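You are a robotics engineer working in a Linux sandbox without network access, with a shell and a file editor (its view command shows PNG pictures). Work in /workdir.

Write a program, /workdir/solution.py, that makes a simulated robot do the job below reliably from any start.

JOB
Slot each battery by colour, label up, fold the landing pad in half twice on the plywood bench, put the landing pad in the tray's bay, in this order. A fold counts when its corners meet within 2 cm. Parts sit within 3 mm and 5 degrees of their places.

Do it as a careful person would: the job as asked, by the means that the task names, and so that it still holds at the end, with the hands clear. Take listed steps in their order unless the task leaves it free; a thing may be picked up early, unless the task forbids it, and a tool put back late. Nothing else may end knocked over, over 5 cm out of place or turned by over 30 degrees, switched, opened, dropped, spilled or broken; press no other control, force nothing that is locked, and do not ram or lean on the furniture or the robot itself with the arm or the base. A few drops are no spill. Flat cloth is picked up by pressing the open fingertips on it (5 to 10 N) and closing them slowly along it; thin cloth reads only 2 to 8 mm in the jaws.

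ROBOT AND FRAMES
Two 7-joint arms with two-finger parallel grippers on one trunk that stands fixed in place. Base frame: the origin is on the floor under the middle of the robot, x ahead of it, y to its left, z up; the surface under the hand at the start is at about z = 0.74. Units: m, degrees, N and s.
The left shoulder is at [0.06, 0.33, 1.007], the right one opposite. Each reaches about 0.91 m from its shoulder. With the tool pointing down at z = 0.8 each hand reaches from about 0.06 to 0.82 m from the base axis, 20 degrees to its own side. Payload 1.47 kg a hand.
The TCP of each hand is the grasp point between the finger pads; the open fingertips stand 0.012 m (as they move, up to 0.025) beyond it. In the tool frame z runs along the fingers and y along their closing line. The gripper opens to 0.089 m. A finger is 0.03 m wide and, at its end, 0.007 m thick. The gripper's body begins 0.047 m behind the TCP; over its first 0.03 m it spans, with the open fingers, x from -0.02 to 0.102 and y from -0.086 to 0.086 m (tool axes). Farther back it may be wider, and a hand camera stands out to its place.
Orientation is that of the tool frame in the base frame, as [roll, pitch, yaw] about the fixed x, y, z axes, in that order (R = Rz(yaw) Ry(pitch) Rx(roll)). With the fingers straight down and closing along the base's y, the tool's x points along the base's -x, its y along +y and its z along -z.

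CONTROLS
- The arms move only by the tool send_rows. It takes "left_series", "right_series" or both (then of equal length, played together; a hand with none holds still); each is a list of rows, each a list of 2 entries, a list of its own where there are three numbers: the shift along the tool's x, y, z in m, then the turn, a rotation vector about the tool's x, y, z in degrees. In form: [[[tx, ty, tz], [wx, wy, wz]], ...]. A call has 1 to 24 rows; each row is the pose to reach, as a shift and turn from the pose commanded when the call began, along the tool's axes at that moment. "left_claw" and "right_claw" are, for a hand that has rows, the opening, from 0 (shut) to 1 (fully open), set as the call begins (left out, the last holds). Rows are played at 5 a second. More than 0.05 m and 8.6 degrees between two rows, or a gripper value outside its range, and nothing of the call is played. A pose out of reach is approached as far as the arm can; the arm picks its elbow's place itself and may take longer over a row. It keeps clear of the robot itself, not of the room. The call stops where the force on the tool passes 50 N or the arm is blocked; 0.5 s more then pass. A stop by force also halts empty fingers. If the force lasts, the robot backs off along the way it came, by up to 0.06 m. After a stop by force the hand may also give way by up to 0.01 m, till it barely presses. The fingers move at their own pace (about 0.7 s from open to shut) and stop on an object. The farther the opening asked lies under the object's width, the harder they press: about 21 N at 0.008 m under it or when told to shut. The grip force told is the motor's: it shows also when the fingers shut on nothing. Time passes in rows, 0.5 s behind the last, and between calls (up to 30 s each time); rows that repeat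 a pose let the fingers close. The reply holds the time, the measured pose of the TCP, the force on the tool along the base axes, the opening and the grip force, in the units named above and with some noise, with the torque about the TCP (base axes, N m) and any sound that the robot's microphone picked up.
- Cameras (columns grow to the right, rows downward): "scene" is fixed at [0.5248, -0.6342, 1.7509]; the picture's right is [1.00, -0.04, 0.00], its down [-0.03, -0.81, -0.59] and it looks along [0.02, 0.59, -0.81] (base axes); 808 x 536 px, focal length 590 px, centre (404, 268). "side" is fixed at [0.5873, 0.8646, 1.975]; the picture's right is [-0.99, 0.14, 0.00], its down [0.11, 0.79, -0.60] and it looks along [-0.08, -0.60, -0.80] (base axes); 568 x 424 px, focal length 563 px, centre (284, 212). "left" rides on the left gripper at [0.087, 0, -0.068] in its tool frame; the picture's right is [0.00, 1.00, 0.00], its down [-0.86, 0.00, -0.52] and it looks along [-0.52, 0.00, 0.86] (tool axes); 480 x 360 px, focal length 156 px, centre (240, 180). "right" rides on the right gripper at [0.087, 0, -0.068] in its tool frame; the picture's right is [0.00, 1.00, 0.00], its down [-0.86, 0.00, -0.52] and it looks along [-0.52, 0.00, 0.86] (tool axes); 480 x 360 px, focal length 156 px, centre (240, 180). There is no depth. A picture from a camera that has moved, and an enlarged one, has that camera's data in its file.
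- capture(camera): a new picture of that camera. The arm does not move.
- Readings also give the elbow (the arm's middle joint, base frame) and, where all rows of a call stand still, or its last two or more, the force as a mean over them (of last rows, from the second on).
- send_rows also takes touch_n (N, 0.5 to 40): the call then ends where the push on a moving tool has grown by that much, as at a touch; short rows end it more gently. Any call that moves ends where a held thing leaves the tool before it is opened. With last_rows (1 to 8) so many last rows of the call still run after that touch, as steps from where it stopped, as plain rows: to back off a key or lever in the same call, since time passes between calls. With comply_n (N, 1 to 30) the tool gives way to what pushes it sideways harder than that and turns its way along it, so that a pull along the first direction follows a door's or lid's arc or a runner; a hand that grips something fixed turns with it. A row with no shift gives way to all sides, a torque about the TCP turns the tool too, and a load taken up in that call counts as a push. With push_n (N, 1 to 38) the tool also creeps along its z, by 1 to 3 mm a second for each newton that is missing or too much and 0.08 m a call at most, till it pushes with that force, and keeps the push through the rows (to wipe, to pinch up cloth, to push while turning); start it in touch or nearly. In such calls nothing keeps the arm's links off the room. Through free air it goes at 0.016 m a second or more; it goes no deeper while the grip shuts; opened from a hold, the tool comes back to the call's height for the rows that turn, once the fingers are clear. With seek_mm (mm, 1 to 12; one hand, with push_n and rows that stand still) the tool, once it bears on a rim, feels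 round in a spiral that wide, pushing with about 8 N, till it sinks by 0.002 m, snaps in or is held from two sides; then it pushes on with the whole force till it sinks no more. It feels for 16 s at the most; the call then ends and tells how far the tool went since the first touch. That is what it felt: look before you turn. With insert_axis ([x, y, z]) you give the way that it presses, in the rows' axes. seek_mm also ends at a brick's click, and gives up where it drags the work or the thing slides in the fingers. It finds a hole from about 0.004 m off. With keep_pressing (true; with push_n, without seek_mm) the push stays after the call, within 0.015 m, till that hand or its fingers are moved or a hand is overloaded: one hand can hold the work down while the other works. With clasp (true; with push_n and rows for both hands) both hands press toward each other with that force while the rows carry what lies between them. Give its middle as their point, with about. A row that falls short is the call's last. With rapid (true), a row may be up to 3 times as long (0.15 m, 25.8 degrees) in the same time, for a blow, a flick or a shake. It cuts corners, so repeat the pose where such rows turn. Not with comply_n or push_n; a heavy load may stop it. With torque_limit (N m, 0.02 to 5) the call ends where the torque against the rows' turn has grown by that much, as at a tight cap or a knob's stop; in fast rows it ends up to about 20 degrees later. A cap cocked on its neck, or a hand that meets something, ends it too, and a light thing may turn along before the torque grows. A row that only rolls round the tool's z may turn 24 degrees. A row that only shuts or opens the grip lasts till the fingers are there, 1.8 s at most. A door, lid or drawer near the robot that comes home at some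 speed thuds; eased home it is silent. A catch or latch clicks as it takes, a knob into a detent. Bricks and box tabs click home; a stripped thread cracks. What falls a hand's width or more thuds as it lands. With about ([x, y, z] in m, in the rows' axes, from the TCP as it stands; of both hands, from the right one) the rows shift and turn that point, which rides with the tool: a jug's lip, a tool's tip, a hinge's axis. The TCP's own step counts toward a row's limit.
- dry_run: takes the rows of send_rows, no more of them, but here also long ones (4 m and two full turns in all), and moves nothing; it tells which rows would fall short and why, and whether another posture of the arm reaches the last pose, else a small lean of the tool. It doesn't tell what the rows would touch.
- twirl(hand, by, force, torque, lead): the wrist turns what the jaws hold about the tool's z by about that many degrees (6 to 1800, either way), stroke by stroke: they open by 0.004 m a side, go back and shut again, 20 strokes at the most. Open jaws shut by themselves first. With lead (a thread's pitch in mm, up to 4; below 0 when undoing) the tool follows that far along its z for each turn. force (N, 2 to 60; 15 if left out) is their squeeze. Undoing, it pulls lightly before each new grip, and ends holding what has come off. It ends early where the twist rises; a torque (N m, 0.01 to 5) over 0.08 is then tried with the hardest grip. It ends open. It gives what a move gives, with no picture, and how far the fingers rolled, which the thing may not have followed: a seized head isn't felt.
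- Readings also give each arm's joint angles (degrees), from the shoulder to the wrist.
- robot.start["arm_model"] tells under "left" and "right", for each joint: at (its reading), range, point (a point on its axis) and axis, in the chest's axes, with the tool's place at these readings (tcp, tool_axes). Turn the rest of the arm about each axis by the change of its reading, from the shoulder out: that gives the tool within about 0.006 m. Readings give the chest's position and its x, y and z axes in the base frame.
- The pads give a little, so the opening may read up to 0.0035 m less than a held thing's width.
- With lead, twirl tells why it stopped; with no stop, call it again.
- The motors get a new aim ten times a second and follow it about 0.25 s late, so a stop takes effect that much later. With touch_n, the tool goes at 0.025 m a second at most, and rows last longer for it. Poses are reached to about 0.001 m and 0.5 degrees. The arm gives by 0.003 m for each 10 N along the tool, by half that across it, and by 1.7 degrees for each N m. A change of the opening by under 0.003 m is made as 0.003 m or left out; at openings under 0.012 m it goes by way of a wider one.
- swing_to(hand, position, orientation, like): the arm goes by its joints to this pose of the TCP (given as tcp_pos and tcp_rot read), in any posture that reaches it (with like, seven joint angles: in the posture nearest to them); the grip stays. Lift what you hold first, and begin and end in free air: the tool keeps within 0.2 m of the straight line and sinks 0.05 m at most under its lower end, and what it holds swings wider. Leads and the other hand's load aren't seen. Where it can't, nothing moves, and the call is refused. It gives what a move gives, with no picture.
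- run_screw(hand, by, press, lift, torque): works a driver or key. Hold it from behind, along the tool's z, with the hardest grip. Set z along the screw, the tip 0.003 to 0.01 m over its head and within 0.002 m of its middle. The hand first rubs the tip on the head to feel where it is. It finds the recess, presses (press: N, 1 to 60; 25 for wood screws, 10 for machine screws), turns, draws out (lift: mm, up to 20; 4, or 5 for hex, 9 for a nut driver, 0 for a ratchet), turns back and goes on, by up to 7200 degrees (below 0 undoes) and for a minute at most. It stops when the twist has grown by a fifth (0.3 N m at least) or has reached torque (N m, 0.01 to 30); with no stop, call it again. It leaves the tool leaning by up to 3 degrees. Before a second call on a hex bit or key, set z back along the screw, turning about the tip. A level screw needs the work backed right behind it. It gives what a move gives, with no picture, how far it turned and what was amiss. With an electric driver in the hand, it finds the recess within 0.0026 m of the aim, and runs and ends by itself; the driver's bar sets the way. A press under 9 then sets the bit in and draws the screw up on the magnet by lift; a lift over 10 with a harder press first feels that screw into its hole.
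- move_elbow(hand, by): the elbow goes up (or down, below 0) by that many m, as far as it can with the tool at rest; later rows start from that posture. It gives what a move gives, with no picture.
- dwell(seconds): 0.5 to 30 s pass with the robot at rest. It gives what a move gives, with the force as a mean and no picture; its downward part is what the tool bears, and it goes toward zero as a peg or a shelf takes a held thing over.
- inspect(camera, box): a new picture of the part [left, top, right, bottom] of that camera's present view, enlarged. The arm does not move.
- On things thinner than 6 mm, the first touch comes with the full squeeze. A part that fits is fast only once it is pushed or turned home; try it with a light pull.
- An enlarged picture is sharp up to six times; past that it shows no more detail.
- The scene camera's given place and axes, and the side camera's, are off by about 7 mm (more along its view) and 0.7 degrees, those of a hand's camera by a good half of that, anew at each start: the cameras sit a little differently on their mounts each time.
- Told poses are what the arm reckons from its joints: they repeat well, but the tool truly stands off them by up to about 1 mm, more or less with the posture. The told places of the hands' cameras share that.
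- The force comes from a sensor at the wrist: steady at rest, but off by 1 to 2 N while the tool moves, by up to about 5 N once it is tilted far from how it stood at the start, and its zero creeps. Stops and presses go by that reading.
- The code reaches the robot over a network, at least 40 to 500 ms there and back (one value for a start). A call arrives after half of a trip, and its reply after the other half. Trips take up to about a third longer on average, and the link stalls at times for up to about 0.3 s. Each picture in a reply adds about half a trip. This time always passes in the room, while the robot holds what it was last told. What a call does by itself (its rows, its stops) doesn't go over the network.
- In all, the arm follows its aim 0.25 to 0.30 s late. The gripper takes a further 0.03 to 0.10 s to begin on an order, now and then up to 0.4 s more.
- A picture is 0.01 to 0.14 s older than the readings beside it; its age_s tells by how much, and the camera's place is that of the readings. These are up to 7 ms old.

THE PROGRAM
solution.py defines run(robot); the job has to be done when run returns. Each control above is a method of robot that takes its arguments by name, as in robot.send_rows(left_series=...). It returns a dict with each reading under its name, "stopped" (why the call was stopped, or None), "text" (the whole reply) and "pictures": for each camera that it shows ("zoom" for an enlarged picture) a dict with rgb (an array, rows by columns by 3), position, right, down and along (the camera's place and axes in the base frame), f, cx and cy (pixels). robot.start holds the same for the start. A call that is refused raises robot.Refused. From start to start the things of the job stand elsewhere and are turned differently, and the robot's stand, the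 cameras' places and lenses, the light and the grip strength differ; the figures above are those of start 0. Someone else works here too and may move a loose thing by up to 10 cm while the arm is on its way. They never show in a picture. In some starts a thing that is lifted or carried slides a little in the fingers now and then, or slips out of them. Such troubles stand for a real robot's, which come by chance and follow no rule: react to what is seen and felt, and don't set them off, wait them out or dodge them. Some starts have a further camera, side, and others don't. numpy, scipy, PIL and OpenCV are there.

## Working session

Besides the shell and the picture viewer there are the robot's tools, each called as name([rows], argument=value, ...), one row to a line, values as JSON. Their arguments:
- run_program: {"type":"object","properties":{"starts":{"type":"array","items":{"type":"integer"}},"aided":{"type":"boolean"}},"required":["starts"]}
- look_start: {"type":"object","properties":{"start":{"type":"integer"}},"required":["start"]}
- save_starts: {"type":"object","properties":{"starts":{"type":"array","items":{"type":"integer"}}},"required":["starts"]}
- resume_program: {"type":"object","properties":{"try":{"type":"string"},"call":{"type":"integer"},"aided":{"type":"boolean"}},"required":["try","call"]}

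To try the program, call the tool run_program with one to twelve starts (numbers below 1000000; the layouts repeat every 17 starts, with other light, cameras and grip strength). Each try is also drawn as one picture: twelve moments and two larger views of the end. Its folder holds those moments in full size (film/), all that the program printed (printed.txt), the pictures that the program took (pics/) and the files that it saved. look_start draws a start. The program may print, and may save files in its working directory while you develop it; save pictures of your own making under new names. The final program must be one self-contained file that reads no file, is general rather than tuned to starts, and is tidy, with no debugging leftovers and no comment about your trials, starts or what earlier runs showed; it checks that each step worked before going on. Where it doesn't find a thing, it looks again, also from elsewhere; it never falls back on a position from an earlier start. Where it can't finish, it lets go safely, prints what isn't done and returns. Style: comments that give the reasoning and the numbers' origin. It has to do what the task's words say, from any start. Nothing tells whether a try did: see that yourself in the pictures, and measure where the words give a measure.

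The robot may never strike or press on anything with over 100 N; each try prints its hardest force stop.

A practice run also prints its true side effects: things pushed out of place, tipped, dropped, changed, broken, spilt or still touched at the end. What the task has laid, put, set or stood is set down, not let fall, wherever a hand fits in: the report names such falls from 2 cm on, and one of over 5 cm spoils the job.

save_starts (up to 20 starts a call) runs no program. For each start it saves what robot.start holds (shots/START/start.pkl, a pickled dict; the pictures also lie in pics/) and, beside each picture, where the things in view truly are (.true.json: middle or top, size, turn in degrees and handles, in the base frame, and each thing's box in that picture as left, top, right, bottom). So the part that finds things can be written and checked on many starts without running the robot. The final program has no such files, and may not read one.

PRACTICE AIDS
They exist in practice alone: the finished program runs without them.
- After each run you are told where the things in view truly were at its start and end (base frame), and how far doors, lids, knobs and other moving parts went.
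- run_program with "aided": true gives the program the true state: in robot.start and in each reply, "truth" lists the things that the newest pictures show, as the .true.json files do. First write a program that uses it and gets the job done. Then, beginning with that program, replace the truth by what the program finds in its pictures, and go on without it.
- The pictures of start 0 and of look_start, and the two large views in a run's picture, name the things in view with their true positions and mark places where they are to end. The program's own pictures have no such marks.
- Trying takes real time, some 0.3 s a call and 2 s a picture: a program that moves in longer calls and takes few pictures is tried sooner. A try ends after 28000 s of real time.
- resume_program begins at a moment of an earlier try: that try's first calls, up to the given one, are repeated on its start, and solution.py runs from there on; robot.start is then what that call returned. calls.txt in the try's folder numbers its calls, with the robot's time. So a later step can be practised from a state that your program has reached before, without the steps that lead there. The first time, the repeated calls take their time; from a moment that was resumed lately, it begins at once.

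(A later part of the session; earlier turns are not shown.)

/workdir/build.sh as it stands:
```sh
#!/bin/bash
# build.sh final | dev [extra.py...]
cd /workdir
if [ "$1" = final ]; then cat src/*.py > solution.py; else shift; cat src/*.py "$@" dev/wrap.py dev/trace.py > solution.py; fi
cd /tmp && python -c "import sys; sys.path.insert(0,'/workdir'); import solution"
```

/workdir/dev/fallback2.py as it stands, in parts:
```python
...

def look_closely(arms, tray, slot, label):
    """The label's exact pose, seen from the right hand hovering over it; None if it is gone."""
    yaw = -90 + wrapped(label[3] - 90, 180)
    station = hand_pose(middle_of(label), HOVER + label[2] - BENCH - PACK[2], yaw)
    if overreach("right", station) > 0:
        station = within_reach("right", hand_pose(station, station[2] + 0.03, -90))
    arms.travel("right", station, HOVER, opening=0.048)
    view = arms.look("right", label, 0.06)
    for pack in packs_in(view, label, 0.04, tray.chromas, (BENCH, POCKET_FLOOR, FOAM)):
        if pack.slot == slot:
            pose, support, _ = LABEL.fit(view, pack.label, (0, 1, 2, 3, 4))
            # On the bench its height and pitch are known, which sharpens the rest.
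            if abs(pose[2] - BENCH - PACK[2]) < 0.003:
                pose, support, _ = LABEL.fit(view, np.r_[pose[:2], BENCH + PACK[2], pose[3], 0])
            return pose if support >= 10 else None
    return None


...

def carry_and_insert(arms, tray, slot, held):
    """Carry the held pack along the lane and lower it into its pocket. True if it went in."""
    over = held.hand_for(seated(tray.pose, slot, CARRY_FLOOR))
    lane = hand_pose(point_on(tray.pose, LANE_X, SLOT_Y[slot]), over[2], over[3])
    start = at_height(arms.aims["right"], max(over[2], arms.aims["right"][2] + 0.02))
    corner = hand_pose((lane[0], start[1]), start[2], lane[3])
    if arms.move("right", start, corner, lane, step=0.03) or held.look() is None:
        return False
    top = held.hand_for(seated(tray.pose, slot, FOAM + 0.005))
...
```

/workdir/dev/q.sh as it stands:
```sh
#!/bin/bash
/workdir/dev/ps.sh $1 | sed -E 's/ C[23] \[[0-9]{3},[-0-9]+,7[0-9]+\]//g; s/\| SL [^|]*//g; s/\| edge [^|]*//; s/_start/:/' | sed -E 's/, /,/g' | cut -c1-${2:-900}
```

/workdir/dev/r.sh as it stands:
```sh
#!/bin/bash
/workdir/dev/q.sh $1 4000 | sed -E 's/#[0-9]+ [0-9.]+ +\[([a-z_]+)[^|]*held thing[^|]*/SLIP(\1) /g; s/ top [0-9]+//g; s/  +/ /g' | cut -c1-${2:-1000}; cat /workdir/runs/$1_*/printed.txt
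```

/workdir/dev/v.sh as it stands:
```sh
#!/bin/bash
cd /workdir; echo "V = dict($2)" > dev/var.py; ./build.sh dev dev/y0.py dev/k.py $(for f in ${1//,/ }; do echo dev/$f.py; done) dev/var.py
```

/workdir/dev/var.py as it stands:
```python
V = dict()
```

run_program(starts=[202,211,205,204,200,207], aided=true)

```text
start 202: the program ran to its end; ended at 504 s after 284 calls; force stops 0; side effects: none; picture: runs/098_start202/film.png
truly, at the start (base frame, m): green flight pack middle [0.665, -0.072, 0.756], turned -89.0 degrees; pink flight pack middle [0.526, -0.024, 0.756], turned -81.0 degrees; white flight pack middle [0.575, -0.107, 0.756], turned -106.0 degrees; blue flight pack middle [0.635, 0.04, 0.756], turned -105.0 degrees; landing pad middle [0.697, 0.306, 0.741], its own corners [[0.537, 0.472, 0.741], [0.536, 0.145, 0.741], [0.866, 0.149, 0.741], [0.755, 0.33, 0.741]], 88% lying open; plywood bench top [0.625, -0.225, 0.74], turned -90.0 degrees; tray's bay top [0.714, -0.35, 0.744], turned -90.0 degrees; grey field tray middle [0.67, -0.35, 0.758], turned -90.0 degrees
truly, at the end (base frame, m): green flight pack middle [0.538, -0.24, 0.772], turned -90.0 degrees; pink flight pack middle [0.538, -0.314, 0.772], turned -90.0 degrees; white flight pack middle [0.538, -0.388, 0.772], turned -90.0 degrees; blue flight pack middle [0.537, -0.461, 0.772], turned -90.0 degrees; landing pad middle [0.715, -0.345, 0.747], its own corners [[0.637, -0.266, 0.746], [0.634, -0.272, 0.747], [0.631, -0.275, 0.751], [0.633, -0.264, 0.745]], 26% lying open; plywood bench top [0.625, -0.225, 0.74], turned -90.0 degrees; tray's bay top [0.714, -0.35, 0.744], turned -90.0 degrees; grey field tray middle [0.67, -0.35, 0.758], turned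 -90.0 degrees; white lead middle [0.6, 0.635, 0.742]; white plug middle [0.698, 0.595, 0.746], turned -90.0 degrees

start 211: the program ran to its end; ended at 460 s after 289 calls; force stops 0; side effects: none; picture: runs/098_start211/film.png
truly, at the start (base frame, m): green flight pack middle [0.653, -0.112, 0.756], turned -77.0 degrees; pink flight pack middle [0.518, 0.018, 0.756], turned -97.0 degrees; white flight pack middle [0.562, -0.12, 0.756], turned -77.0 degrees; blue flight pack middle [0.631, 0.012, 0.756], turned -71.0 degrees; landing pad middle [0.699, 0.296, 0.741], its own corners [[0.526, 0.448, 0.741], [0.553, 0.122, 0.741], [0.881, 0.154, 0.741], [0.755, 0.324, 0.741]], 88% lying open; plywood bench top [0.625, -0.225, 0.74], turned -90.0 degrees; tray's bay top [0.714, -0.35, 0.744], turned -90.0 degrees; grey field tray middle [0.67, -0.35, 0.758], turned -90.0 degrees
truly, at the end (base frame, m): green flight pack middle [0.537, -0.24, 0.772], turned -90.0 degrees; pink flight pack middle [0.538, -0.313, 0.772], turned -90.0 degrees; white flight pack middle [0.537, -0.387, 0.772], turned -90.0 degrees; blue flight pack middle [0.538, -0.461, 0.772], turned -90.0 degrees; landing pad middle [0.715, -0.346, 0.748], its own corners [[0.636, -0.266, 0.746], [0.641, -0.263, 0.749], [0.638, -0.266, 0.749], [0.637, -0.261, 0.745]], 26% lying open; plywood bench top [0.625, -0.225, 0.74], turned -90.0 degrees; tray's bay top [0.714, -0.35, 0.744], turned -90.0 degrees; grey field tray middle [0.67, -0.35, 0.758], turned -90.0 degrees; white lead middle [0.6, 0.635, 0.742]; white plug middle [0.698, 0.595, 0.746], turned -90.0 degrees

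start 205: the program ran to its end; ended at 469 s after 319 calls; force stops 0; side effects: none; picture: runs/098_start205/film.png
truly, at the start (base frame, m): green flight pack middle [0.621, -0.187, 0.756], turned -103.0 degrees; pink flight pack middle [0.532, -0.118, 0.756], turned -58.0 degrees; white flight pack middle [0.527, -0.215, 0.756], turned -88.0 degrees; blue flight pack middle [0.633, -0.062, 0.756], turned -109.0 degrees; landing pad middle [0.607, 0.151, 0.741], its own corners [[0.469, 0.335, 0.741], [0.428, 0.01, 0.741], [0.757, -0.026, 0.741], [0.668, 0.167, 0.741]], 88% lying open; plywood bench top [0.625, -0.325, 0.74], turned -90.0 degrees; tray's bay top [0.714, -0.45, 0.744], turned -90.0 degrees; grey field tray middle [0.67, -0.45, 0.758], turned -90.0 degrees
truly, at the end (base frame, m): green flight pack middle [0.537, -0.339, 0.772], turned -90.0 degrees; pink flight pack middle [0.537, -0.414, 0.772], turned -90.0 degrees; white flight pack middle [0.537, -0.487, 0.772], turned -90.0 degrees; blue flight pack middle [0.537, -0.562, 0.772], turned -90.0 degrees; landing pad middle [0.715, -0.446, 0.748], its own corners [[0.635, -0.366, 0.745], [0.639, -0.364, 0.748], [0.637, -0.367, 0.75], [0.638, -0.364, 0.745]], 26% lying open; plywood bench top [0.625, -0.325, 0.74], turned -90.0 degrees; tray's bay top [0.714, -0.45, 0.744], turned -90.0 degrees; grey field tray middle [0.67, -0.45, 0.758], turned -90.0 degrees; white lead middle [0.6, 0.535, 0.742]; yellow lead middle [0.6, 0.68, 0.742]; white plug middle [0.698, 0.495, 0.746], turned -90.0 degrees; white plug middle [0.698, 0.575, 0.746], turned -90.0 degrees

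start 204: the program ran to its end; ended at 613 s after 320 calls; force stops 0; side effects: none; picture: runs/098_start204/film.png
truly, at the start (base frame, m): green flight pack middle [0.62, -0.113, 0.756], turned -98.0 degrees; pink flight pack middle [0.568, -0.027, 0.756], turned -95.0 degrees; white flight pack middle [0.541, -0.11, 0.756], turned -74.0 degrees; blue flight pack middle [0.662, 0.009, 0.756], turned -113.0 degrees; landing pad middle [0.728, 0.26, 0.741], its own corners [[0.603, 0.454, 0.741], [0.539, 0.133, 0.741], [0.864, 0.073, 0.741], [0.789, 0.272, 0.741]], 88% lying open; plywood bench top [0.625, -0.225, 0.74], turned -90.0 degrees; tray's bay top [0.714, -0.35, 0.744], turned -90.0 degrees; grey field tray middle [0.67, -0.35, 0.758], turned -90.0 degrees
truly, at the end (base frame, m): green flight pack middle [0.538, -0.239, 0.772], turned -90.0 degrees; pink flight pack middle [0.538, -0.313, 0.772], turned -90.0 degrees; white flight pack middle [0.538, -0.387, 0.772], turned -90.0 degrees; blue flight pack middle [0.537, -0.462, 0.772], turned -90.0 degrees; landing pad middle [0.714, -0.354, 0.748], its own corners [[0.634, -0.275, 0.745], [0.637, -0.271, 0.747], [0.636, -0.275, 0.749], [0.636, -0.274, 0.745]], 26% lying open; plywood bench top [0.625, -0.225, 0.74], turned -90.0 degrees; tray's bay top [0.714, -0.35, 0.744], turned -90.0 degrees; grey field tray middle [0.67, -0.35, 0.758], turned -90.0 degrees; white lead middle [0.6, 0.635, 0.742]; white plug middle [0.698, 0.595, 0.746], turned -90.0 degrees

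start 200: the program ran to its end; ended at 545 s after 297 calls; force stops 0; side effects: none; picture: runs/098_start200/film.png
truly, at the start (base frame, m): green flight pack middle [0.672, -0.087, 0.756], turned -95.0 degrees; pink flight pack middle [0.522, 0.023, 0.756], turned -79.0 degrees; white flight pack middle [0.521, -0.073, 0.756], turned -81.0 degrees; blue flight pack middle [0.639, 0.076, 0.756], turned -69.0 degrees; landing pad middle [0.696, 0.274, 0.741], its own corners [[0.552, 0.453, 0.741], [0.522, 0.127, 0.741], [0.851, 0.102, 0.741], [0.756, 0.292, 0.741]], 88% lying open; plywood bench top [0.625, -0.175, 0.74], turned -90.0 degrees; tray's bay top [0.714, -0.3, 0.744], turned -90.0 degrees; grey field tray middle [0.67, -0.3, 0.758], turned -90.0 degrees
truly, at the end (base frame, m): green flight pack middle [0.538, -0.19, 0.772], turned -90.0 degrees; pink flight pack middle [0.538, -0.264, 0.772], turned -90.0 degrees; white flight pack middle [0.537, -0.338, 0.772], turned -90.0 degrees; blue flight pack middle [0.537, -0.412, 0.772], turned -90.0 degrees; landing pad middle [0.712, -0.303, 0.747], its own corners [[0.637, -0.221, 0.746], [0.636, -0.221, 0.747], [0.634, -0.223, 0.749], [0.635, -0.217, 0.745]], 26% lying open; plywood bench top [0.625, -0.175, 0.74], turned -90.0 degrees; tray's bay top [0.714, -0.3, 0.744], turned -90.0 degrees; grey field tray middle [0.67, -0.3, 0.758], turned -90.0 degrees; white lead middle [0.6, 0.685, 0.742]

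start 207: the program ran to its end; ended at 706 s after 333 calls; force stops 0; side effects: none; picture: runs/098_start207/film.png
truly, at the start (base frame, m): green flight pack middle [0.614, -0.195, 0.756], turned -85.0 degrees; pink flight pack middle [0.533, -0.056, 0.757], turned -74.0 degrees; white flight pack middle [0.551, -0.185, 0.756], turned -79.0 degrees; blue flight pack middle [0.621, -0.062, 0.756], turned -89.0 degrees; landing pad middle [0.607, 0.132, 0.741], its own corners [[0.43, 0.278, 0.741], [0.464, -0.048, 0.741], [0.796, -0.003, 0.741], [0.66, 0.16, 0.741]], 89% lying open; plywood bench top [0.625, -0.325, 0.74], turned -90.0 degrees; tray's bay top [0.714, -0.45, 0.744], turned -90.0 degrees; grey field tray middle [0.67, -0.45, 0.758], turned -90.0 degrees
truly, at the end (base frame, m): green flight pack middle [0.538, -0.339, 0.772], turned -90.0 degrees; pink flight pack middle [0.538, -0.413, 0.772], turned -90.0 degrees; white flight pack middle [0.538, -0.488, 0.772], turned -90.0 degrees; blue flight pack middle [0.537, -0.562, 0.772], turned -90.0 degrees; landing pad middle [0.718, -0.445, 0.748], its own corners [[0.634, -0.369, 0.745], [0.639, -0.368, 0.748], [0.634, -0.372, 0.749], [0.639, -0.366, 0.745]], 26% lying open; plywood bench top [0.625, -0.325, 0.74], turned -90.0 degrees; tray's bay top [0.714, -0.45, 0.744], turned -90.0 degrees; grey field tray middle [0.67, -0.45, 0.758], turned -90.0 degrees; white lead middle [0.6, 0.535, 0.742]; white plug middle [0.698, 0.495, 0.746], turned -90.0 degrees
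```

```bash
cd /workdir; dev/r.sh 098
```

```text
098:200 | d 10 [[9,-3]] sw 1.2 [[11,0]] | w 4.0 | drape 7 len 333 turn -31 err [0,-2] [1,-1] [[11,0]] | F1 R [2,1,2] L [8,2,0] | pre R [2,0,4] L [4,1,0] | d 18 sw 1.9 [[20,0],[20,2]] | w 3.7 | F2a C0 [2,0,0] C1 [0,4,1] C2 [-3,1,3] MAX 6 | F2 C0 [3,2,0] C1 [0,4,1] C2 [-3,2,3] MAX 7 | pre C0 [3,0,1] C1 [0,3,2] C2 [-3,0,5] MAX 7 | d 18 sw 3.1 [[16,4],[20,5],[23,1],[14,2]] | B0 C0 [2,-4,1] C1 [1,-4,2] C2 [-1,-6,4] MAX 7 | BAY C0 [2,-4,1] C1 [1,-4,2] C2 [-1,-6,4] MAX 7 
098:202 | d 10 [[11,-4]] sw 1.3 [[11,3]] | w 3.6 | drape 7 len 332 turn -32 err [0,-3] [1,-2] [[11,3]] | F1 R [1,2,1] L [11,4,0] | pre R [1,1,3] L [5,2,0] | d 22 sw 2.0 [[24,2],[24,1]] | w 4.8 | F2a C0 [4,1,0] C1 [-1,0,1] C2 [-1,-1,4] MAX 6 | F2 C0 [3,2,0] C1 [-2,1,1] C2 [-1,0,4] MAX 6 | pre C0 [3,1,1] C1 [-3,1,2] C2 [-5,-2,6] MAX 10 | d 23 sw 3.2 [[22,7],[24,4],[26,-1],[22,4]] | B0 C0 [4,-2,1] C1 [1,-8,2] C2 [-2,-11,7] MAX 13 | BAY C0 [4,-2,1] C1 [1,-8,2] C2 [-2,-11,6] MAX 13 
098:204 | d 12 [[13,-4]] sw 1.5 [[13,1]] | w 2.4 | drape 7 len 332 turn -30 err [0,-3] [3,-2] [[12,1]] | F1 R [2,0,2] L [3,2,0] | pre R [2,0,4] L [2,0,0] | d 20 sw 2.0 [[24,1],[24,2]] | w 8.8 | F2a C0 [-1,2,1] C1 [1,10,2] C2 [2,7,4] MAX 10 | F2 C0 [-2,1,1] C1 [1,10,2] C2 [1,6,3] MAX 10 | pre C0 [-1,0,1] C1 [0,8,3] C2 [-1,6,5] MAX 9 | d 19 sw 3.2 [[18,-3],[21,5],[23,2],[14,-2]] | B0 C0 [-3,-1,0] C1 [1,3,2] C2 [-1,-1,4] MAX 6 | BAY C0 [-2,-1,0] C1 [1,3,2] C2 [0,-1,4] MAX 5 
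098:205 | d 13 [[13,-5]] sw 1.7 [[13,-1]] | w 3.3 | drape 7 len 332 turn -29 err [0,-2] [1,0] [[13,-2]] | F1 R [3,1,1] L [-1,0,0] | pre R [4,0,4] L [-3,1,0] | d 21 sw 2.0 [[21,-2],[23,1]] | w 10.6 | F2a C0 [-5,1,0] C1 [2,7,3] C2 [-1,6,5] MAX 10 | F2 C0 [-5,1,0] C1 [2,7,3] C2 [-1,6,4] MAX 10 | pre C0 [-5,1,0] C1 [1,9,3] C2 [-2,6,5] MAX 10 | d 17 sw 3.3 [[18,2],[20,12],[22,8],[14,5]] | B0 C0 [-3,-2,0] C1 [2,1,3] C2 [0,-3,6] MAX 7 | BAY C0 [-3,-2,0] C1 [1,0,3] C2 [-1,-3,5] MAX 6 
098:207 | d 16 [[16,-8]] sw 1.5 [[15,-3]] | w 4.4 | drape 7 len 334 turn -28 err [1,-1] [2,0] [[15,-3]] | F1 R [6,0,1] L [-1,0,0] | pre R [5,-1,3] L [-4,-1,0] | d 21 sw 2.0 [[20,-2],[23,2]] | w 4.1 | F2a C0 [-7,0,0] C1 [0,7,2] C2 [-6,3,5] MAX 10 | F2 C0 [-7,0,0] C1 [0,7,2] C2 [-6,3,4] MAX 10 | pre C0 [-7,-2,0] C1 [-2,6,3] C2 [-8,2,5] MAX 10 | d 19 sw 3.2 [[19,2],[19,11],[23,4],[13,8]] | B0 C0 [-6,-3,0] C1 [0,-2,3] C2 [-5,-6,4] MAX 9 | BAY C0 [-5,-3,0] C1 [0,-2,3] C2 [-5,-6,4] MAX 9 
098:211 | d 14 [[16,-6]] sw 1.6 [[15,-1]] | w 2.9 | drape 7 len 331 turn -28 err [1,-2] [4,1] [[15,-1]] | F1 R [4,1,1] L [1,0,1] | pre R [4,0,4] L [1,-1,1] | d 21 sw 2.1 [[23,0],[24,2]] | w 3.9 | F2a C0 [-2,-1,0] C1 [5,5,3] C2 [0,4,4] MAX 10 | F2 C0 [-2,-1,0] C1 [5,5,3] C2 [0,4,4] MAX 10 | pre C0 [-3,-1,1] C1 [4,6,5] C2 [-1,4,6] MAX 11 | d 16 sw 3.1 [[18,2],[20,12],[23,6],[16,3]] | B0 C0 [-1,-5,1] C1 [4,-2,4] C2 [1,-5,4] MAX 7 | BAY C0 [-1,-5,1] C1 [4,-2,4] C2 [1,-5,4] MAX 7 
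```

```bash
cd /workdir && sed -i 's/^TRIES = .*/TRIES = 22/' dev/dr.py && dev/v.sh dr ""
```

```text
(no output)
```

run_program(starts=[0,1,3,12], aided=true)

```text
start 0: the program ran to its end; ended at 616 s after 356 calls; force stops 0; side effects: none; picture: runs/099_start0/film.png
truly, at the start (base frame, m): green flight pack middle [0.62, -0.113, 0.756], turned -98.0 degrees; pink flight pack middle [0.568, -0.027, 0.756], turned -95.0 degrees; white flight pack middle [0.541, -0.11, 0.756], turned -74.0 degrees; blue flight pack middle [0.662, 0.009, 0.756], turned -113.0 degrees; landing pad middle [0.728, 0.26, 0.741], its own corners [[0.603, 0.454, 0.741], [0.539, 0.133, 0.741], [0.864, 0.073, 0.741], [0.789, 0.272, 0.741]], 88% lying open; plywood bench top [0.625, -0.225, 0.74], turned -90.0 degrees; tray's bay top [0.714, -0.35, 0.744], turned -90.0 degrees; grey field tray middle [0.67, -0.35, 0.758], turned -90.0 degrees
truly, at the end (base frame, m): green flight pack middle [0.537, -0.239, 0.772], turned -90.0 degrees; pink flight pack middle [0.538, -0.313, 0.772], turned -90.0 degrees; white flight pack middle [0.538, -0.386, 0.772], turned -90.0 degrees; blue flight pack middle [0.537, -0.462, 0.772], turned -90.0 degrees; landing pad middle [0.728, 0.26, 0.741], its own corners [[0.603, 0.454, 0.741], [0.539, 0.133, 0.741], [0.864, 0.073, 0.741], [0.789, 0.272, 0.741]], 88% lying open; plywood bench top [0.625, -0.225, 0.74], turned -90.0 degrees; tray's bay top [0.714, -0.35, 0.744], turned -90.0 degrees; grey field tray middle [0.67, -0.35, 0.758], turned -90.0 degrees; white lead middle [0.6, 0.635, 0.742]; white plug middle [0.698, 0.595, 0.746], turned -90.0 degrees

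start 1: the program ran to its end; ended at 741 s after 469 calls; force stops 0; side effects: none; picture: runs/099_start1/film.png
truly, at the start (base frame, m): green flight pack middle [0.621, -0.187, 0.756], turned -103.0 degrees; pink flight pack middle [0.532, -0.118, 0.756], turned -58.0 degrees; white flight pack middle [0.527, -0.215, 0.756], turned -88.0 degrees; blue flight pack middle [0.633, -0.063, 0.756], turned -109.0 degrees; landing pad middle [0.607, 0.151, 0.741], its own corners [[0.469, 0.334, 0.741], [0.428, 0.01, 0.741], [0.757, -0.026, 0.741], [0.668, 0.167, 0.741]], 88% lying open; plywood bench top [0.625, -0.325, 0.74], turned -90.0 degrees; tray's bay top [0.714, -0.45, 0.744], turned -90.0 degrees; grey field tray middle [0.67, -0.45, 0.758], turned -90.0 degrees
truly, at the end (base frame, m): green flight pack middle [0.538, -0.34, 0.772], turned -90.0 degrees; pink flight pack middle [0.538, -0.412, 0.772], turned -90.0 degrees; white flight pack middle [0.538, -0.488, 0.772], turned -90.0 degrees; blue flight pack middle [0.537, -0.562, 0.772], turned -90.0 degrees; landing pad middle [0.607, 0.151, 0.741], its own corners [[0.469, 0.334, 0.741], [0.428, 0.01, 0.741], [0.757, -0.026, 0.741], [0.668, 0.167, 0.741]], 88% lying open; plywood bench top [0.625, -0.325, 0.74], turned -90.0 degrees; tray's bay top [0.714, -0.45, 0.744], turned -90.0 degrees; grey field tray middle [0.67, -0.45, 0.758], turned -90.0 degrees; white plug middle [0.698, 0.495, 0.746], turned -90.0 degrees

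start 3: the program ran to its end; ended at 411 s after 301 calls; force stops 0; side effects: none; picture: runs/099_start3/film.png
truly, at the start (base frame, m): green flight pack middle [0.614, -0.195, 0.756], turned -85.0 degrees; pink flight pack middle [0.533, -0.056, 0.757], turned -74.0 degrees; white flight pack middle [0.551, -0.185, 0.756], turned -79.0 degrees; blue flight pack middle [0.621, -0.062, 0.756], turned -89.0 degrees; landing pad middle [0.607, 0.132, 0.741], its own corners [[0.43, 0.278, 0.741], [0.464, -0.048, 0.741], [0.796, -0.003, 0.741], [0.66, 0.16, 0.741]], 89% lying open; plywood bench top [0.625, -0.325, 0.74], turned -90.0 degrees; tray's bay top [0.714, -0.45, 0.744], turned -90.0 degrees
truly, at the end (base frame, m): green flight pack middle [0.538, -0.338, 0.772], turned -90.0 degrees; pink flight pack middle [0.538, -0.413, 0.772], turned -90.0 degrees; white flight pack middle [0.538, -0.487, 0.772], turned -90.0 degrees; blue flight pack middle [0.621, -0.062, 0.756], turned -89.0 degrees; landing pad middle [0.608, 0.132, 0.741], its own corners [[0.43, 0.278, 0.741], [0.465, -0.048, 0.741], [0.796, -0.003, 0.741], [0.66, 0.16, 0.741]], 89% lying open; plywood bench top [0.625, -0.325, 0.74], turned -90.0 degrees; tray's bay top [0.714, -0.449, 0.744], turned -90.0 degrees; grey field tray middle [0.67, -0.449, 0.758], turned -90.0 degrees; white lead middle [0.6, 0.535, 0.742]; yellow lead middle [0.6, 0.68, 0.742]; white plug middle [0.698, 0.495, 0.746], turned -90.0 degrees; white plug middle [0.698, 0.575, 0.746], turned -90.0 degrees
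^
Refused: row 1 steps farther than a row can; nothing moved

start 12: the program ran to its end; ended at 720 s after 439 calls; force stops 0; side effects: none; picture: runs/099_start12/film.png
truly, at the start (base frame, m): green flight pack middle [0.714, -0.038, 0.756], turned -89.0 degrees; pink flight pack middle [0.573, 0.136, 0.756], turned -71.0 degrees; white flight pack middle [0.603, -0.04, 0.756], turned -76.0 degrees; blue flight pack middle [0.674, 0.098, 0.756], turned -98.0 degrees; landing pad middle [0.735, 0.343, 0.741], its own corners [[0.577, 0.51, 0.741], [0.575, 0.183, 0.741], [0.905, 0.186, 0.741], [0.793, 0.367, 0.741]], 88% lying open; plywood bench top [0.675, -0.125, 0.74], turned -90.0 degrees; tray's bay top [0.764, -0.25, 0.744], turned -90.0 degrees; grey field tray middle [0.72, -0.25, 0.758], turned -90.0 degrees
truly, at the end (base frame, m): green flight pack middle [0.587, -0.14, 0.772], turned -90.0 degrees; pink flight pack middle [0.588, -0.212, 0.772], turned -90.0 degrees; white flight pack middle [0.587, -0.288, 0.772], turned -90.0 degrees; blue flight pack middle [0.588, -0.362, 0.772], turned -90.0 degrees; landing pad middle [0.735, 0.343, 0.741], its own corners [[0.577, 0.51, 0.741], [0.575, 0.183, 0.741], [0.905, 0.186, 0.741], [0.793, 0.367, 0.741]], 88% lying open; plywood bench top [0.675, -0.125, 0.74], turned -90.0 degrees; tray's bay top [0.764, -0.25, 0.744], turned -90.0 degrees; grey field tray middle [0.72, -0.25, 0.758], turned -90.0 degrees
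```

```bash
cd /workdir && for s in 0 1 3 12; do echo "== $s"; grep -E "@@|>> (take|carry|bring|is_slotted True|look_closely None)" runs/099_start$s/log.txt | cut -c1-130 | sed 's/  */ /g; s/>> //; s/carry_and_insert/ci/; s/look_closely/lc/; s/@@ //; s/, /,/g' | tr '\n' '|' | cut -c1-2000; echo; done
```

```text
== 0
 take True|DROP 2 -0.024 ([461,-389,757],-70.0,90)| ci False| lc None| lc None|tumbled ([461,-390,756],[290.0,-0.0,90.0])|again ([379,-390,756],90.0,0)| take True| ci False| take True| ci True| is_slotted True| take True|DROP 1 0.017 ([535,-313,779],-91.0,46)| ci False| lc None| lc None|tumbled ([536,-314,777],[269.0,-0.0,-46.0])|again ([393,-314,756],-90.0,0)| take True| ci True| is_slotted True| take True|DROP 0 -0.003 ([505,-241,790],-86.0,11)| ci False| take True| bring_nearer [ 0.4111 -0.2752 0.773 273.9015 -3.6078]| take True| ci True| is_slotted True| take True| bring_nearer [ 0.4106 -0.1562 0.773 247.1442 0. ]| take True|DROP 3 -0.012 ([503,-461,791],-89.0,13)| ci False| take True| ci False| take True| ci True| is_slotted True|

== 1
 take True| ci False| take True| ci False| take True| ci True| is_slotted True| take True|DROP 1 -0.024 ([460,-413,757],-91.0,90)| ci False| lc None| lc None|tumbled ([459,-413,755],[269.0,-0.0,90.0])|again ([460,-413,757],-91.0,90)| lc None| lc None|tumbled ([459,-412,755],[269.0,-0.0,90.0])|again ([377,-412,756],90.0,0)| take True| ci False| take True| ci True| is_slotted True| take False| take True|DROP 0 0.024 ([537,-339,778],-90.0,37)| ci False| lc None| lc None|tumbled ([536,-338,777],[270.0,0.0,-37.0])|again ([393,-338,756],-90.0,0)| take True| ci False| take True| ci True| is_slotted True| take True|DROP 3 0.017 ([535,-561,779],-90.0,46)| ci False| lc None| lc None|tumbled ([534,-560,777],[270.0,0.0,-45.0])|again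 ([395,-560,756],-90.0,0)| take True| ci True| is_slotted True|

== 3
 take True|DROP 1 -0.003 ([507,-416,790],-86.0,11)| ci False| take True| ci False| take True| ci True| is_slotted True| take True|DROP 2 0.024 ([539,-486,778],-90.0,33)| ci False| lc None| lc None|tumbled ([540,-487,777],[270.0,-0.0,-33.0])|again ([394,-488,756],-90.0,0)| take True| ci True| is_slotted True| take True|DROP 0 -0.019 ([463,-343,757],-93.0,90)| ci False| lc None| lc None|tumbled ([464,-343,756],[267.0,0.0,89.0])|again ([378,-344,756],90.0,0)| take True| ci False| take True| ci False| take True| ci True| is_slotted True|

== 12
 take True| bring_nearer [ 0.4611 0.1079 0.773 288.6139 0. ]| lc None| lc None|tumbled ([454,120,756],[280.0,-0.0,90.0])|again ([461,115,757],-81.0,90)| lc None| lc None|tumbled ([460,114,756],[279.0,-0.0,90.0])|again ([426,-95,756],90.0,0)| take True| ci False| take True| ci False| take True| ci True| is_slotted True| take True|DROP 2 -0.012 ([552,-286,791],-90.0,14)| ci False| take True| bring_nearer [ 0.4609 -0.1013 0.773 269.9262 -3.7878]| take True| ci False| take True| ci True| is_slotted True| take True| bring_nearer [ 0.4598 -0.101 0.773 261.4878 0. ]| take True|DROP 3 0.011 ([565,-362,787],-93.0,0)| ci False| take True| ci True| is_slotted True| take True| bring_nearer [ 0.4598 -0.1003 0.773 270.7164 0. ]| take True|DROP 0 0.017 ([586,-139,779],-90.0,54)| ci False| lc None| lc None|tumbled ([586,-140,777],[270.0,-0.0,-53.0])|again ([426,-140,756],-90.0,0)| take True| ci True| is_slotted True|
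```

```bash
cd /workdir && tail -42 runs/099_start3/log.txt | cut -c1-210; echo; grep -n -m1 -B14 ">> bring_nearer" runs/099_start12/log.txt | cut -c1-230; awk '/@@ tumbled/{c++} c==1' runs/099_start12/log.txt | cut -c1-200 | head -12;  awk '/@@ tumbled/{c++} c==1' runs/099_start1/log.txt | cut -c1-200 | head -12
```

```text
  >> look_closely [  0.6214  -0.0681   0.773  271.3228   0.    ]
  >> is_slotted False
  >> choose_grip (0, (right, [  0.6212  -0.0625   0.782  -88.6772   0.       0.    ], 0.0340))
#300 411.2  [take] {'right_claw': 0.54} r: [0.5971, -0.136, 0.8545] [179.3, 0.2, 126.6] F[-0.2, 0.2, 0.3] w0.0483/0.1  
Traceback (most recent call last):
  File "solution.py", line 1565, in run
    (DEV if 'DEV' in globals() else _run)(PROXY)
    ~~~~~~~~~~~~~~~~~~~~~~~~~~~~~~~~~~~~~^^^^^^^
  File "solution.py", line 1524, in DEV
    slot_packs(arms, find_tray(arms))
    ~~~~~~~~~~^^^^^^^^^^^^^^^^^^^^^^^
  File "solution.py", line 900, in slot_packs
    if slot_one(arms, tray, slot, labels):
       ~~~~~~~~^^^^^^^^^^^^^^^^^^^^^^^^^^
  File "solution.py", line 874, in slot_one
    elif take(arms, grip):
         ~~~~^^^^^^^^^^^^
  File "solution.py", line 1584, in w
    r = f(*a, **k); log('  >>', name, _short(r)); return r
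  File "solution.py", line 673, in take
    arms.travel(hand, above, max(HOVER, above[2]), opening=grip.width + 0.014)
    ~~~~~~~~~~~^^^^^^^^^^^^^^^^^^^^^^^^^^^^^^^^^^^^^^^^^^^^^^^^^^^^^^^^^^^^^^^
  File "solution.py", line 505, in travel
    return self.move(hand, *path, pose, **options)
           ~~~~~~~~~^^^^^^^^^^^^^^^^^^^^^^^^^^^^^^
  File "solution.py", line 494, in move
    return self.go({hand: path}, openings=openings, **options)
           ~~~~~~~^^^^^^^^^^^^^^^^^^^^^^^^^^^^^^^^^^^^^^^^^^^^
  File "solution.py", line 487, in go
    stopped = self.play(dict(zip(paths, series)), openings, **options)
  File "solution.py", line 463, in play
    self.reply = self.robot.send_rows(**options)
                 ~~~~~~~~~~~~~~~~~~~~^^^^^^^^^^^
  File "solution.py", line 1544, in call
    r = getattr(s._r, name)(**kw); s.n += 1
Refused: row 1 steps farther than a row can; nothing moved


52-     fit L [ 0.4185 -0.1738  0.1897  0.6086  0.0708] 16
53-     fit L [ 0.0124 -0.0849  0.      0.0053  0.    ] 16
54-  >> look_closely [  0.5738   0.1307   0.773  288.6139   0.    ]
55-  >> is_slotted False
56-  >> choose_grip (3, (left, [  0.572    0.136    0.782  108.6139  -0.      -0.    ], 0.0340))
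57-#40 68.2  [park<bring_nearer] {} r: [0.3604, -0.4488, 0.9993] [-179.9, -0.1, 89.8] F[-0.3, -0.3, -0.3] w0.0476/0.1  
58-#41 71.5  [take<bring_nearer] {'left_claw': 0.54} l: [0.5709, 0.1354, 0.8109] [179.8, 0.1, -71.5] F[0.2, -0.1, -0.1] w0.0483/0.0  
59-#42 73.6  [take<bring_nearer] {'touch_n': 4} l: [0.5712, 0.1357, 0.7811] [179.8, 0.1, -71.5] F[-0.2, -0.1, 0.2] w0.0483/0.0  
60-#43 75.3  [set_opening<take<bring_nearer] {'left_claw': 0.0} l: [0.5713, 0.1357, 0.7813] [179.8, 0.1, -71.5] F[-0.3, 0.0, 0.0] w0.0339/28.0  
61-  >> take True
62-#44 77.3  [bring_nearer<DEV] {} l: [0.4593, 0.1132, 0.8386] [-179.9, 0.1, -71.4] F[0.2, -0.2, 0.4] w0.0/22.8 STOP row 7 (left hand): the held thing left the tool; the commanded p 
63-#45 78.6  [set_opening<let_go<set_down<bring_nearer] {'left_claw': 0.51} l: [0.4594, 0.1129, 0.8386] [180.0, 0.1, -71.5] F[0.2, -0.2, 0.2] w0.0451/0.1  
64-#46 79.5  [let_go<set_down<bring_nearer] {} l: [0.4593, 0.1132, 0.8687] [180.0, 0.0, -71.5] F[0.3, 0.0, 0.5] w0.0451/0.0  
65-#47 82.6  [park<bring_nearer] {} l: [0.3601, 0.45, 1.0] [-179.9, 0.0, -89.9] F[0.3, -0.3, -0.1] w0.0451/0.0  
66:  >> bring_nearer [  0.4611   0.1079   0.773  288.6139   0.    ]
@@ tumbled ([454, 120, 756], [280.0, -0.0, 90.0])
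#99 183.4  [turn_label_up<find_again<find_again] {'right_claw': 0.78} r: [0.4265, 0.0831, 0.8547] [179.7, -0.1, 30.8] F[-0.1, -0.5, -0.3] w0.0683/0.0  
#100 189.1  [turn_label_up<find_again<find_again] {'right_claw': 0.78} r: [0.4539, 0.1199, 0.8105] [-179.7, 0.1, -170.3] F[-0.1, 0.0, -0.4] w0.0683/0.0  
#101 191.4  [turn_label_up<find_again<find_again] {'touch_n': 4} r: [0.4543, 0.1199, 0.7761] [-179.8, 0.1, -170.4] F[0.0, -0.5, 0.0] w0.0683/0.1  
#102 193.2  [set_opening<turn_label_up<find_again<find_again<DEV] {'right_claw': 0.0} r: [0.4543, 0.12, 0.7764] [-179.8, 0.1, -170.3] F[-0.1, -0.6, 0.0] w0.0619/27.7  
#103 194.8  [turn_label_up<find_again<find_again] {} r: [0.4513, 0.0643, 0.8345] [180.0, 0.1, -170.4] F[-0.3, -0.5, -0.3] w0.0/22.4 STOP row 5 (right hand): the held thing left the tool; the commanded
#104 196.3  [set_opening<let_go<turn_label_up<find_again<find_again] {'right_claw': 0.82} r: [0.4512, 0.0643, 0.8345] [180.0, 0.1, -170.4] F[-0.2, -0.3, 0.0] w0.0731/0.1  
#105 197.2  [let_go<turn_label_up<find_again<find_again] {} r: [0.4512, 0.0645, 0.8644] [180.0, 0.1, -170.4] F[0.0, -0.7, -0.3] w0.0731/0.0  
#106 capture {'camera': 'right'} [state<find_again<DEV]
@@ again ([461, 115, 757], -81.0, 90)
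#107 201.2  [refind_tray<DEV] {} r: [0.5349, -0.2371, 0.9219] [179.8, -0.3, 89.8] F[0.1, -0.2, 0.0] w0.0731/0.0  
#108 capture {'camera': 'right'} [look<refind_tray<DEV]
@@ tumbled ([459, -413, 755], [269.0, -0.0, 90.0])
#147 228.1  [turn_label_up<find_again<find_again] {'right_claw': 0.78} r: [0.4393, -0.4448, 0.855] [179.8, -0.2, 32.7] F[0.4, -0.6, -0.3] w0.0688/0.1  
#148 233.1  [turn_label_up<find_again<find_again] {'right_claw': 0.78} r: [0.4577, -0.4135, 0.8503] [-178.9, 0.0, 164.9] F[0.3, -0.6, 0.0] w0.0688/0.0  
#149 234.3  [turn_label_up<find_again<find_again] {'touch_n': 4} r: [0.4588, -0.4115, 0.8372] [-177.9, 0.3, 166.8] F[0.5, -0.6, -0.3] w0.0688/0.1  
#150 235.8  [set_opening<turn_label_up<find_again<find_again<DEV] {'right_claw': 0.0} r: [0.4587, -0.4115, 0.8372] [-177.9, 0.3, 166.8] F[0.5, -0.4, -0.3] w0.0/22.9  
#151 237.3  [set_opening<let_go<turn_label_up<find_again<find_again] {'right_claw': 0.78} r: [0.4587, -0.4115, 0.8372] [-177.9, 0.3, 166.8] F[0.5, -0.4, -0.2] w0.0692/0.1  
#152 239.0  [let_go<turn_label_up<find_again<find_again] {} r: [0.4582, -0.4114, 0.8672] [-177.9, 0.3, 166.8] F[0.4, -0.6, -0.2] w0.0692/0.1  
#153 capture {'camera': 'right'} [state<find_again<DEV]
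@@ again ([460, -413, 757], -91.0, 90)
#154 242.2  [refind_tray<DEV] {} r: [0.4859, -0.4373, 0.9217] [-179.9, 0.0, 90.2] F[0.6, -0.4, -0.3] w0.0692/0.0  
#155 capture {'camera': 'right'} [look<refind_tray<DEV]
#156 inspect {'camera': 'right', 'box': [57, 0, 462, 303]} [look<refind_tray<DEV]
```

```bash
cd /workdir && grep -E "^#[0-9]+ [0-9]" runs/099_start3/log.txt | tail -32 | cut -c1-150; tail -3 runs/099_start3/calls.txt | cut -c1-400; ls runs/099_start3
```

```text
#247 348.7  [look_closely] {'right_claw': 0.54} r: [0.3773, -0.3488, 0.8496] [179.6, -0.1, 90.0] F[-0.2, -0.1, 0.0] w0.0483/0.0  
#250 350.6  [take] {'right_claw': 0.54} r: [0.3799, -0.3448, 0.8109] [-180.0, 0.0, 89.7] F[0.3, 0.1, 0.4] w0.0483/0.0  
#251 352.6  [take<DEV] {'touch_n': 4} r: [0.3795, -0.3445, 0.7819] [179.9, -0.1, 89.7] F[0.0, 0.3, 0.5] w0.0483/0.0  
#252 353.8  [set_opening<take<DEV] {'right_claw': 0.0} r: [0.3794, -0.3444, 0.782] [179.9, -0.1, 89.7] F[0.1, -0.1, 0.7] w0.034/25.9  
#253 360.0  [carry_and_insert<carry_and_insert] {} r: [0.424, -0.3446, 0.8248] [179.9, 0.1, -62.0] F[-0.1, 0.1, -1.3] w0.034/26.0  
#254 361.1  [carry_and_insert<carry_and_insert] {} r: [0.4237, -0.3457, 0.8249] [-179.6, -0.1, -67.2] F[-0.2, 0.1, -1.1] w0.034/26.2  
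#257 364.0  [set_down<DEV] {'touch_n': 3} r: [0.4235, -0.3458, 0.7824] [-179.6, -0.1, -67.2] F[-0.2, 0.0, 0.4] w0.034/26.0 STOP row 10 (right hand): t
#258 365.5  [set_opening<let_go<set_down<DEV] {'right_claw': 0.51} r: [0.4235, -0.3458, 0.7824] [-179.6, -0.1, -67.2] F[-0.1, 0.4, 0.3] w0.0451/0.1  
#259 366.6  [let_go<set_down<DEV] {} r: [0.423, -0.3466, 0.8497] [-179.6, -0.1, -67.2] F[0.0, 0.0, 0.2] w0.0451/0.0  
#260 371.9  [refind_tray<DEV] {} r: [0.4866, -0.4368, 0.9212] [-179.8, -0.3, 89.9] F[-0.3, 0.2, 0.4] w0.0451/0.1  
#263 374.0  [look_closely] {'right_claw': 0.54} r: [0.4237, -0.3454, 0.8499] [-180.0, -0.1, 112.7] F[0.4, 0.1, 0.3] w0.0483/0.1  
#266 375.9  [take] {'right_claw': 0.54} r: [0.4247, -0.3465, 0.8117] [-179.9, -0.2, 112.6] F[0.1, -0.1, 0.1] w0.0483/0.0  
#267 378.0  [take<DEV] {'touch_n': 4} r: [0.4234, -0.346, 0.7816] [-180.0, -0.2, 113.1] F[0.0, 0.1, 0.4] w0.0483/0.1  
#268 379.2  [set_opening<take<DEV] {'right_claw': 0.0} r: [0.4236, -0.3459, 0.7819] [-180.0, -0.2, 113.1] F[0.2, -0.1, 0.4] w0.034/26.3  
#269 381.2  [carry_and_insert<carry_and_insert] {} r: [0.4316, -0.3381, 0.8253] [-179.9, -0.2, 90.2] F[0.0, -0.1, -0.9] w0.034/25.8  
#272 384.2  [set_down<DEV] {'touch_n': 3} r: [0.4323, -0.3391, 0.782] [-180.0, -0.2, 90.1] F[0.1, -0.4, 0.3] w0.034/25.9 STOP row 10 (right hand): the
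#273 385.2  [set_opening<let_go<set_down<DEV] {'right_claw': 0.51} r: [0.4323, -0.3388, 0.782] [-180.0, -0.2, 90.1] F[0.1, 0.1, 0.2] w0.0451/0.1  
#274 386.2  [let_go<set_down<DEV] {} r: [0.4322, -0.3377, 0.8503] [179.9, -0.2, 90.2] F[-0.1, 0.0, 0.5] w0.0451/0.1  
#275 387.6  [refind_tray<DEV] {} r: [0.4866, -0.4352, 0.9216] [-179.8, 0.3, 90.1] F[-0.4, 0.1, 0.1] w0.0451/0.1  
#278 389.8  [look_closely] {'right_claw': 0.54} r: [0.4307, -0.3379, 0.85] [180.0, 0.4, 90.0] F[-0.4, -0.1, 0.5] w0.0483/0.1  
#281 391.7  [take] {'right_claw': 0.54} r: [0.4332, -0.3376, 0.8121] [-179.9, 0.3, 90.1] F[-0.4, 0.2, 0.4] w0.0483/0.0  
#282 393.7  [take<DEV] {'touch_n': 4} r: [0.4334, -0.3377, 0.7824] [180.0, 0.3, 90.1] F[0.1, -0.1, 0.4] w0.0483/0.0  
#283 395.0  [set_opening<take<DEV] {'right_claw': 0.0} r: [0.4331, -0.3376, 0.7824] [-179.9, -0.1, 90.3] F[-0.3, 0.0, 0.4] w0.034/25.5  
#284 396.4  [carry_and_insert<carry_and_insert] {} r: [0.4322, -0.3378, 0.8254] [-179.9, 0.0, 90.3] F[0.0, 0.0, -1.1] w0.034/25.4  
#287 398.3  [carry_and_insert<carry_and_insert] {} r: [0.5372, -0.3373, 0.8176] [-179.9, 0.0, 90.3] F[-0.1, 0.2, -0.9] w0.034/25.7  
#290 399.6  [carry_and_insert<carry_and_insert] {} r: [0.537, -0.3377, 0.8177] [-179.9, 0.0, 90.3] F[-0.2, 0.1, -0.8] w0.034/26.0  
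#291 402.0  [carry_and_insert<carry_and_insert] {'touch_n': 3} r: [0.5372, -0.3382, 0.7984] [-179.9, 0.0, 90.3] F[0.0, 0.1, 0.3] w0.034/26.0 STOP row 
#292 403.0  [set_opening<let_go<carry_and_insert<carry_and_insert] {'right_claw': 0.51} r: [0.5372, -0.3382, 0.7984] [-179.9, 0.0, 90.3] F[-0.1, 0.1, 
#293 404.0  [let_go<carry_and_insert<carry_and_insert] {} r: [0.5369, -0.3379, 0.8499] [-179.9, 0.0, 90.3] F[0.1, 0.4, 0.4] w0.0451/0.0  
#294 405.4  [look_closely] {'right_claw': 0.54} r: [0.5378, -0.3382, 0.8656] [179.7, -0.1, 89.8] F[-0.1, 0.2, 0.2] w0.0483/0.0  
#297 408.2  [look_closely] {'right_claw': 0.54} r: [0.5969, -0.144, 0.8547] [179.8, 0.0, 91.4] F[0.0, -0.1, 0.3] w0.0483/0.1  
#300 411.2  [take] {'right_claw': 0.54} r: [0.5971, -0.136, 0.8545] [179.3, 0.2, 126.6] F[-0.2, 0.2, 0.3] w0.0483/0.1  
298 408.3 s capture
299 408.4 s inspect
300 411.2 s send_rows
calls.txt
film
film.png
log.txt
pics
pics.pkl
printed.txt
solution.py
```

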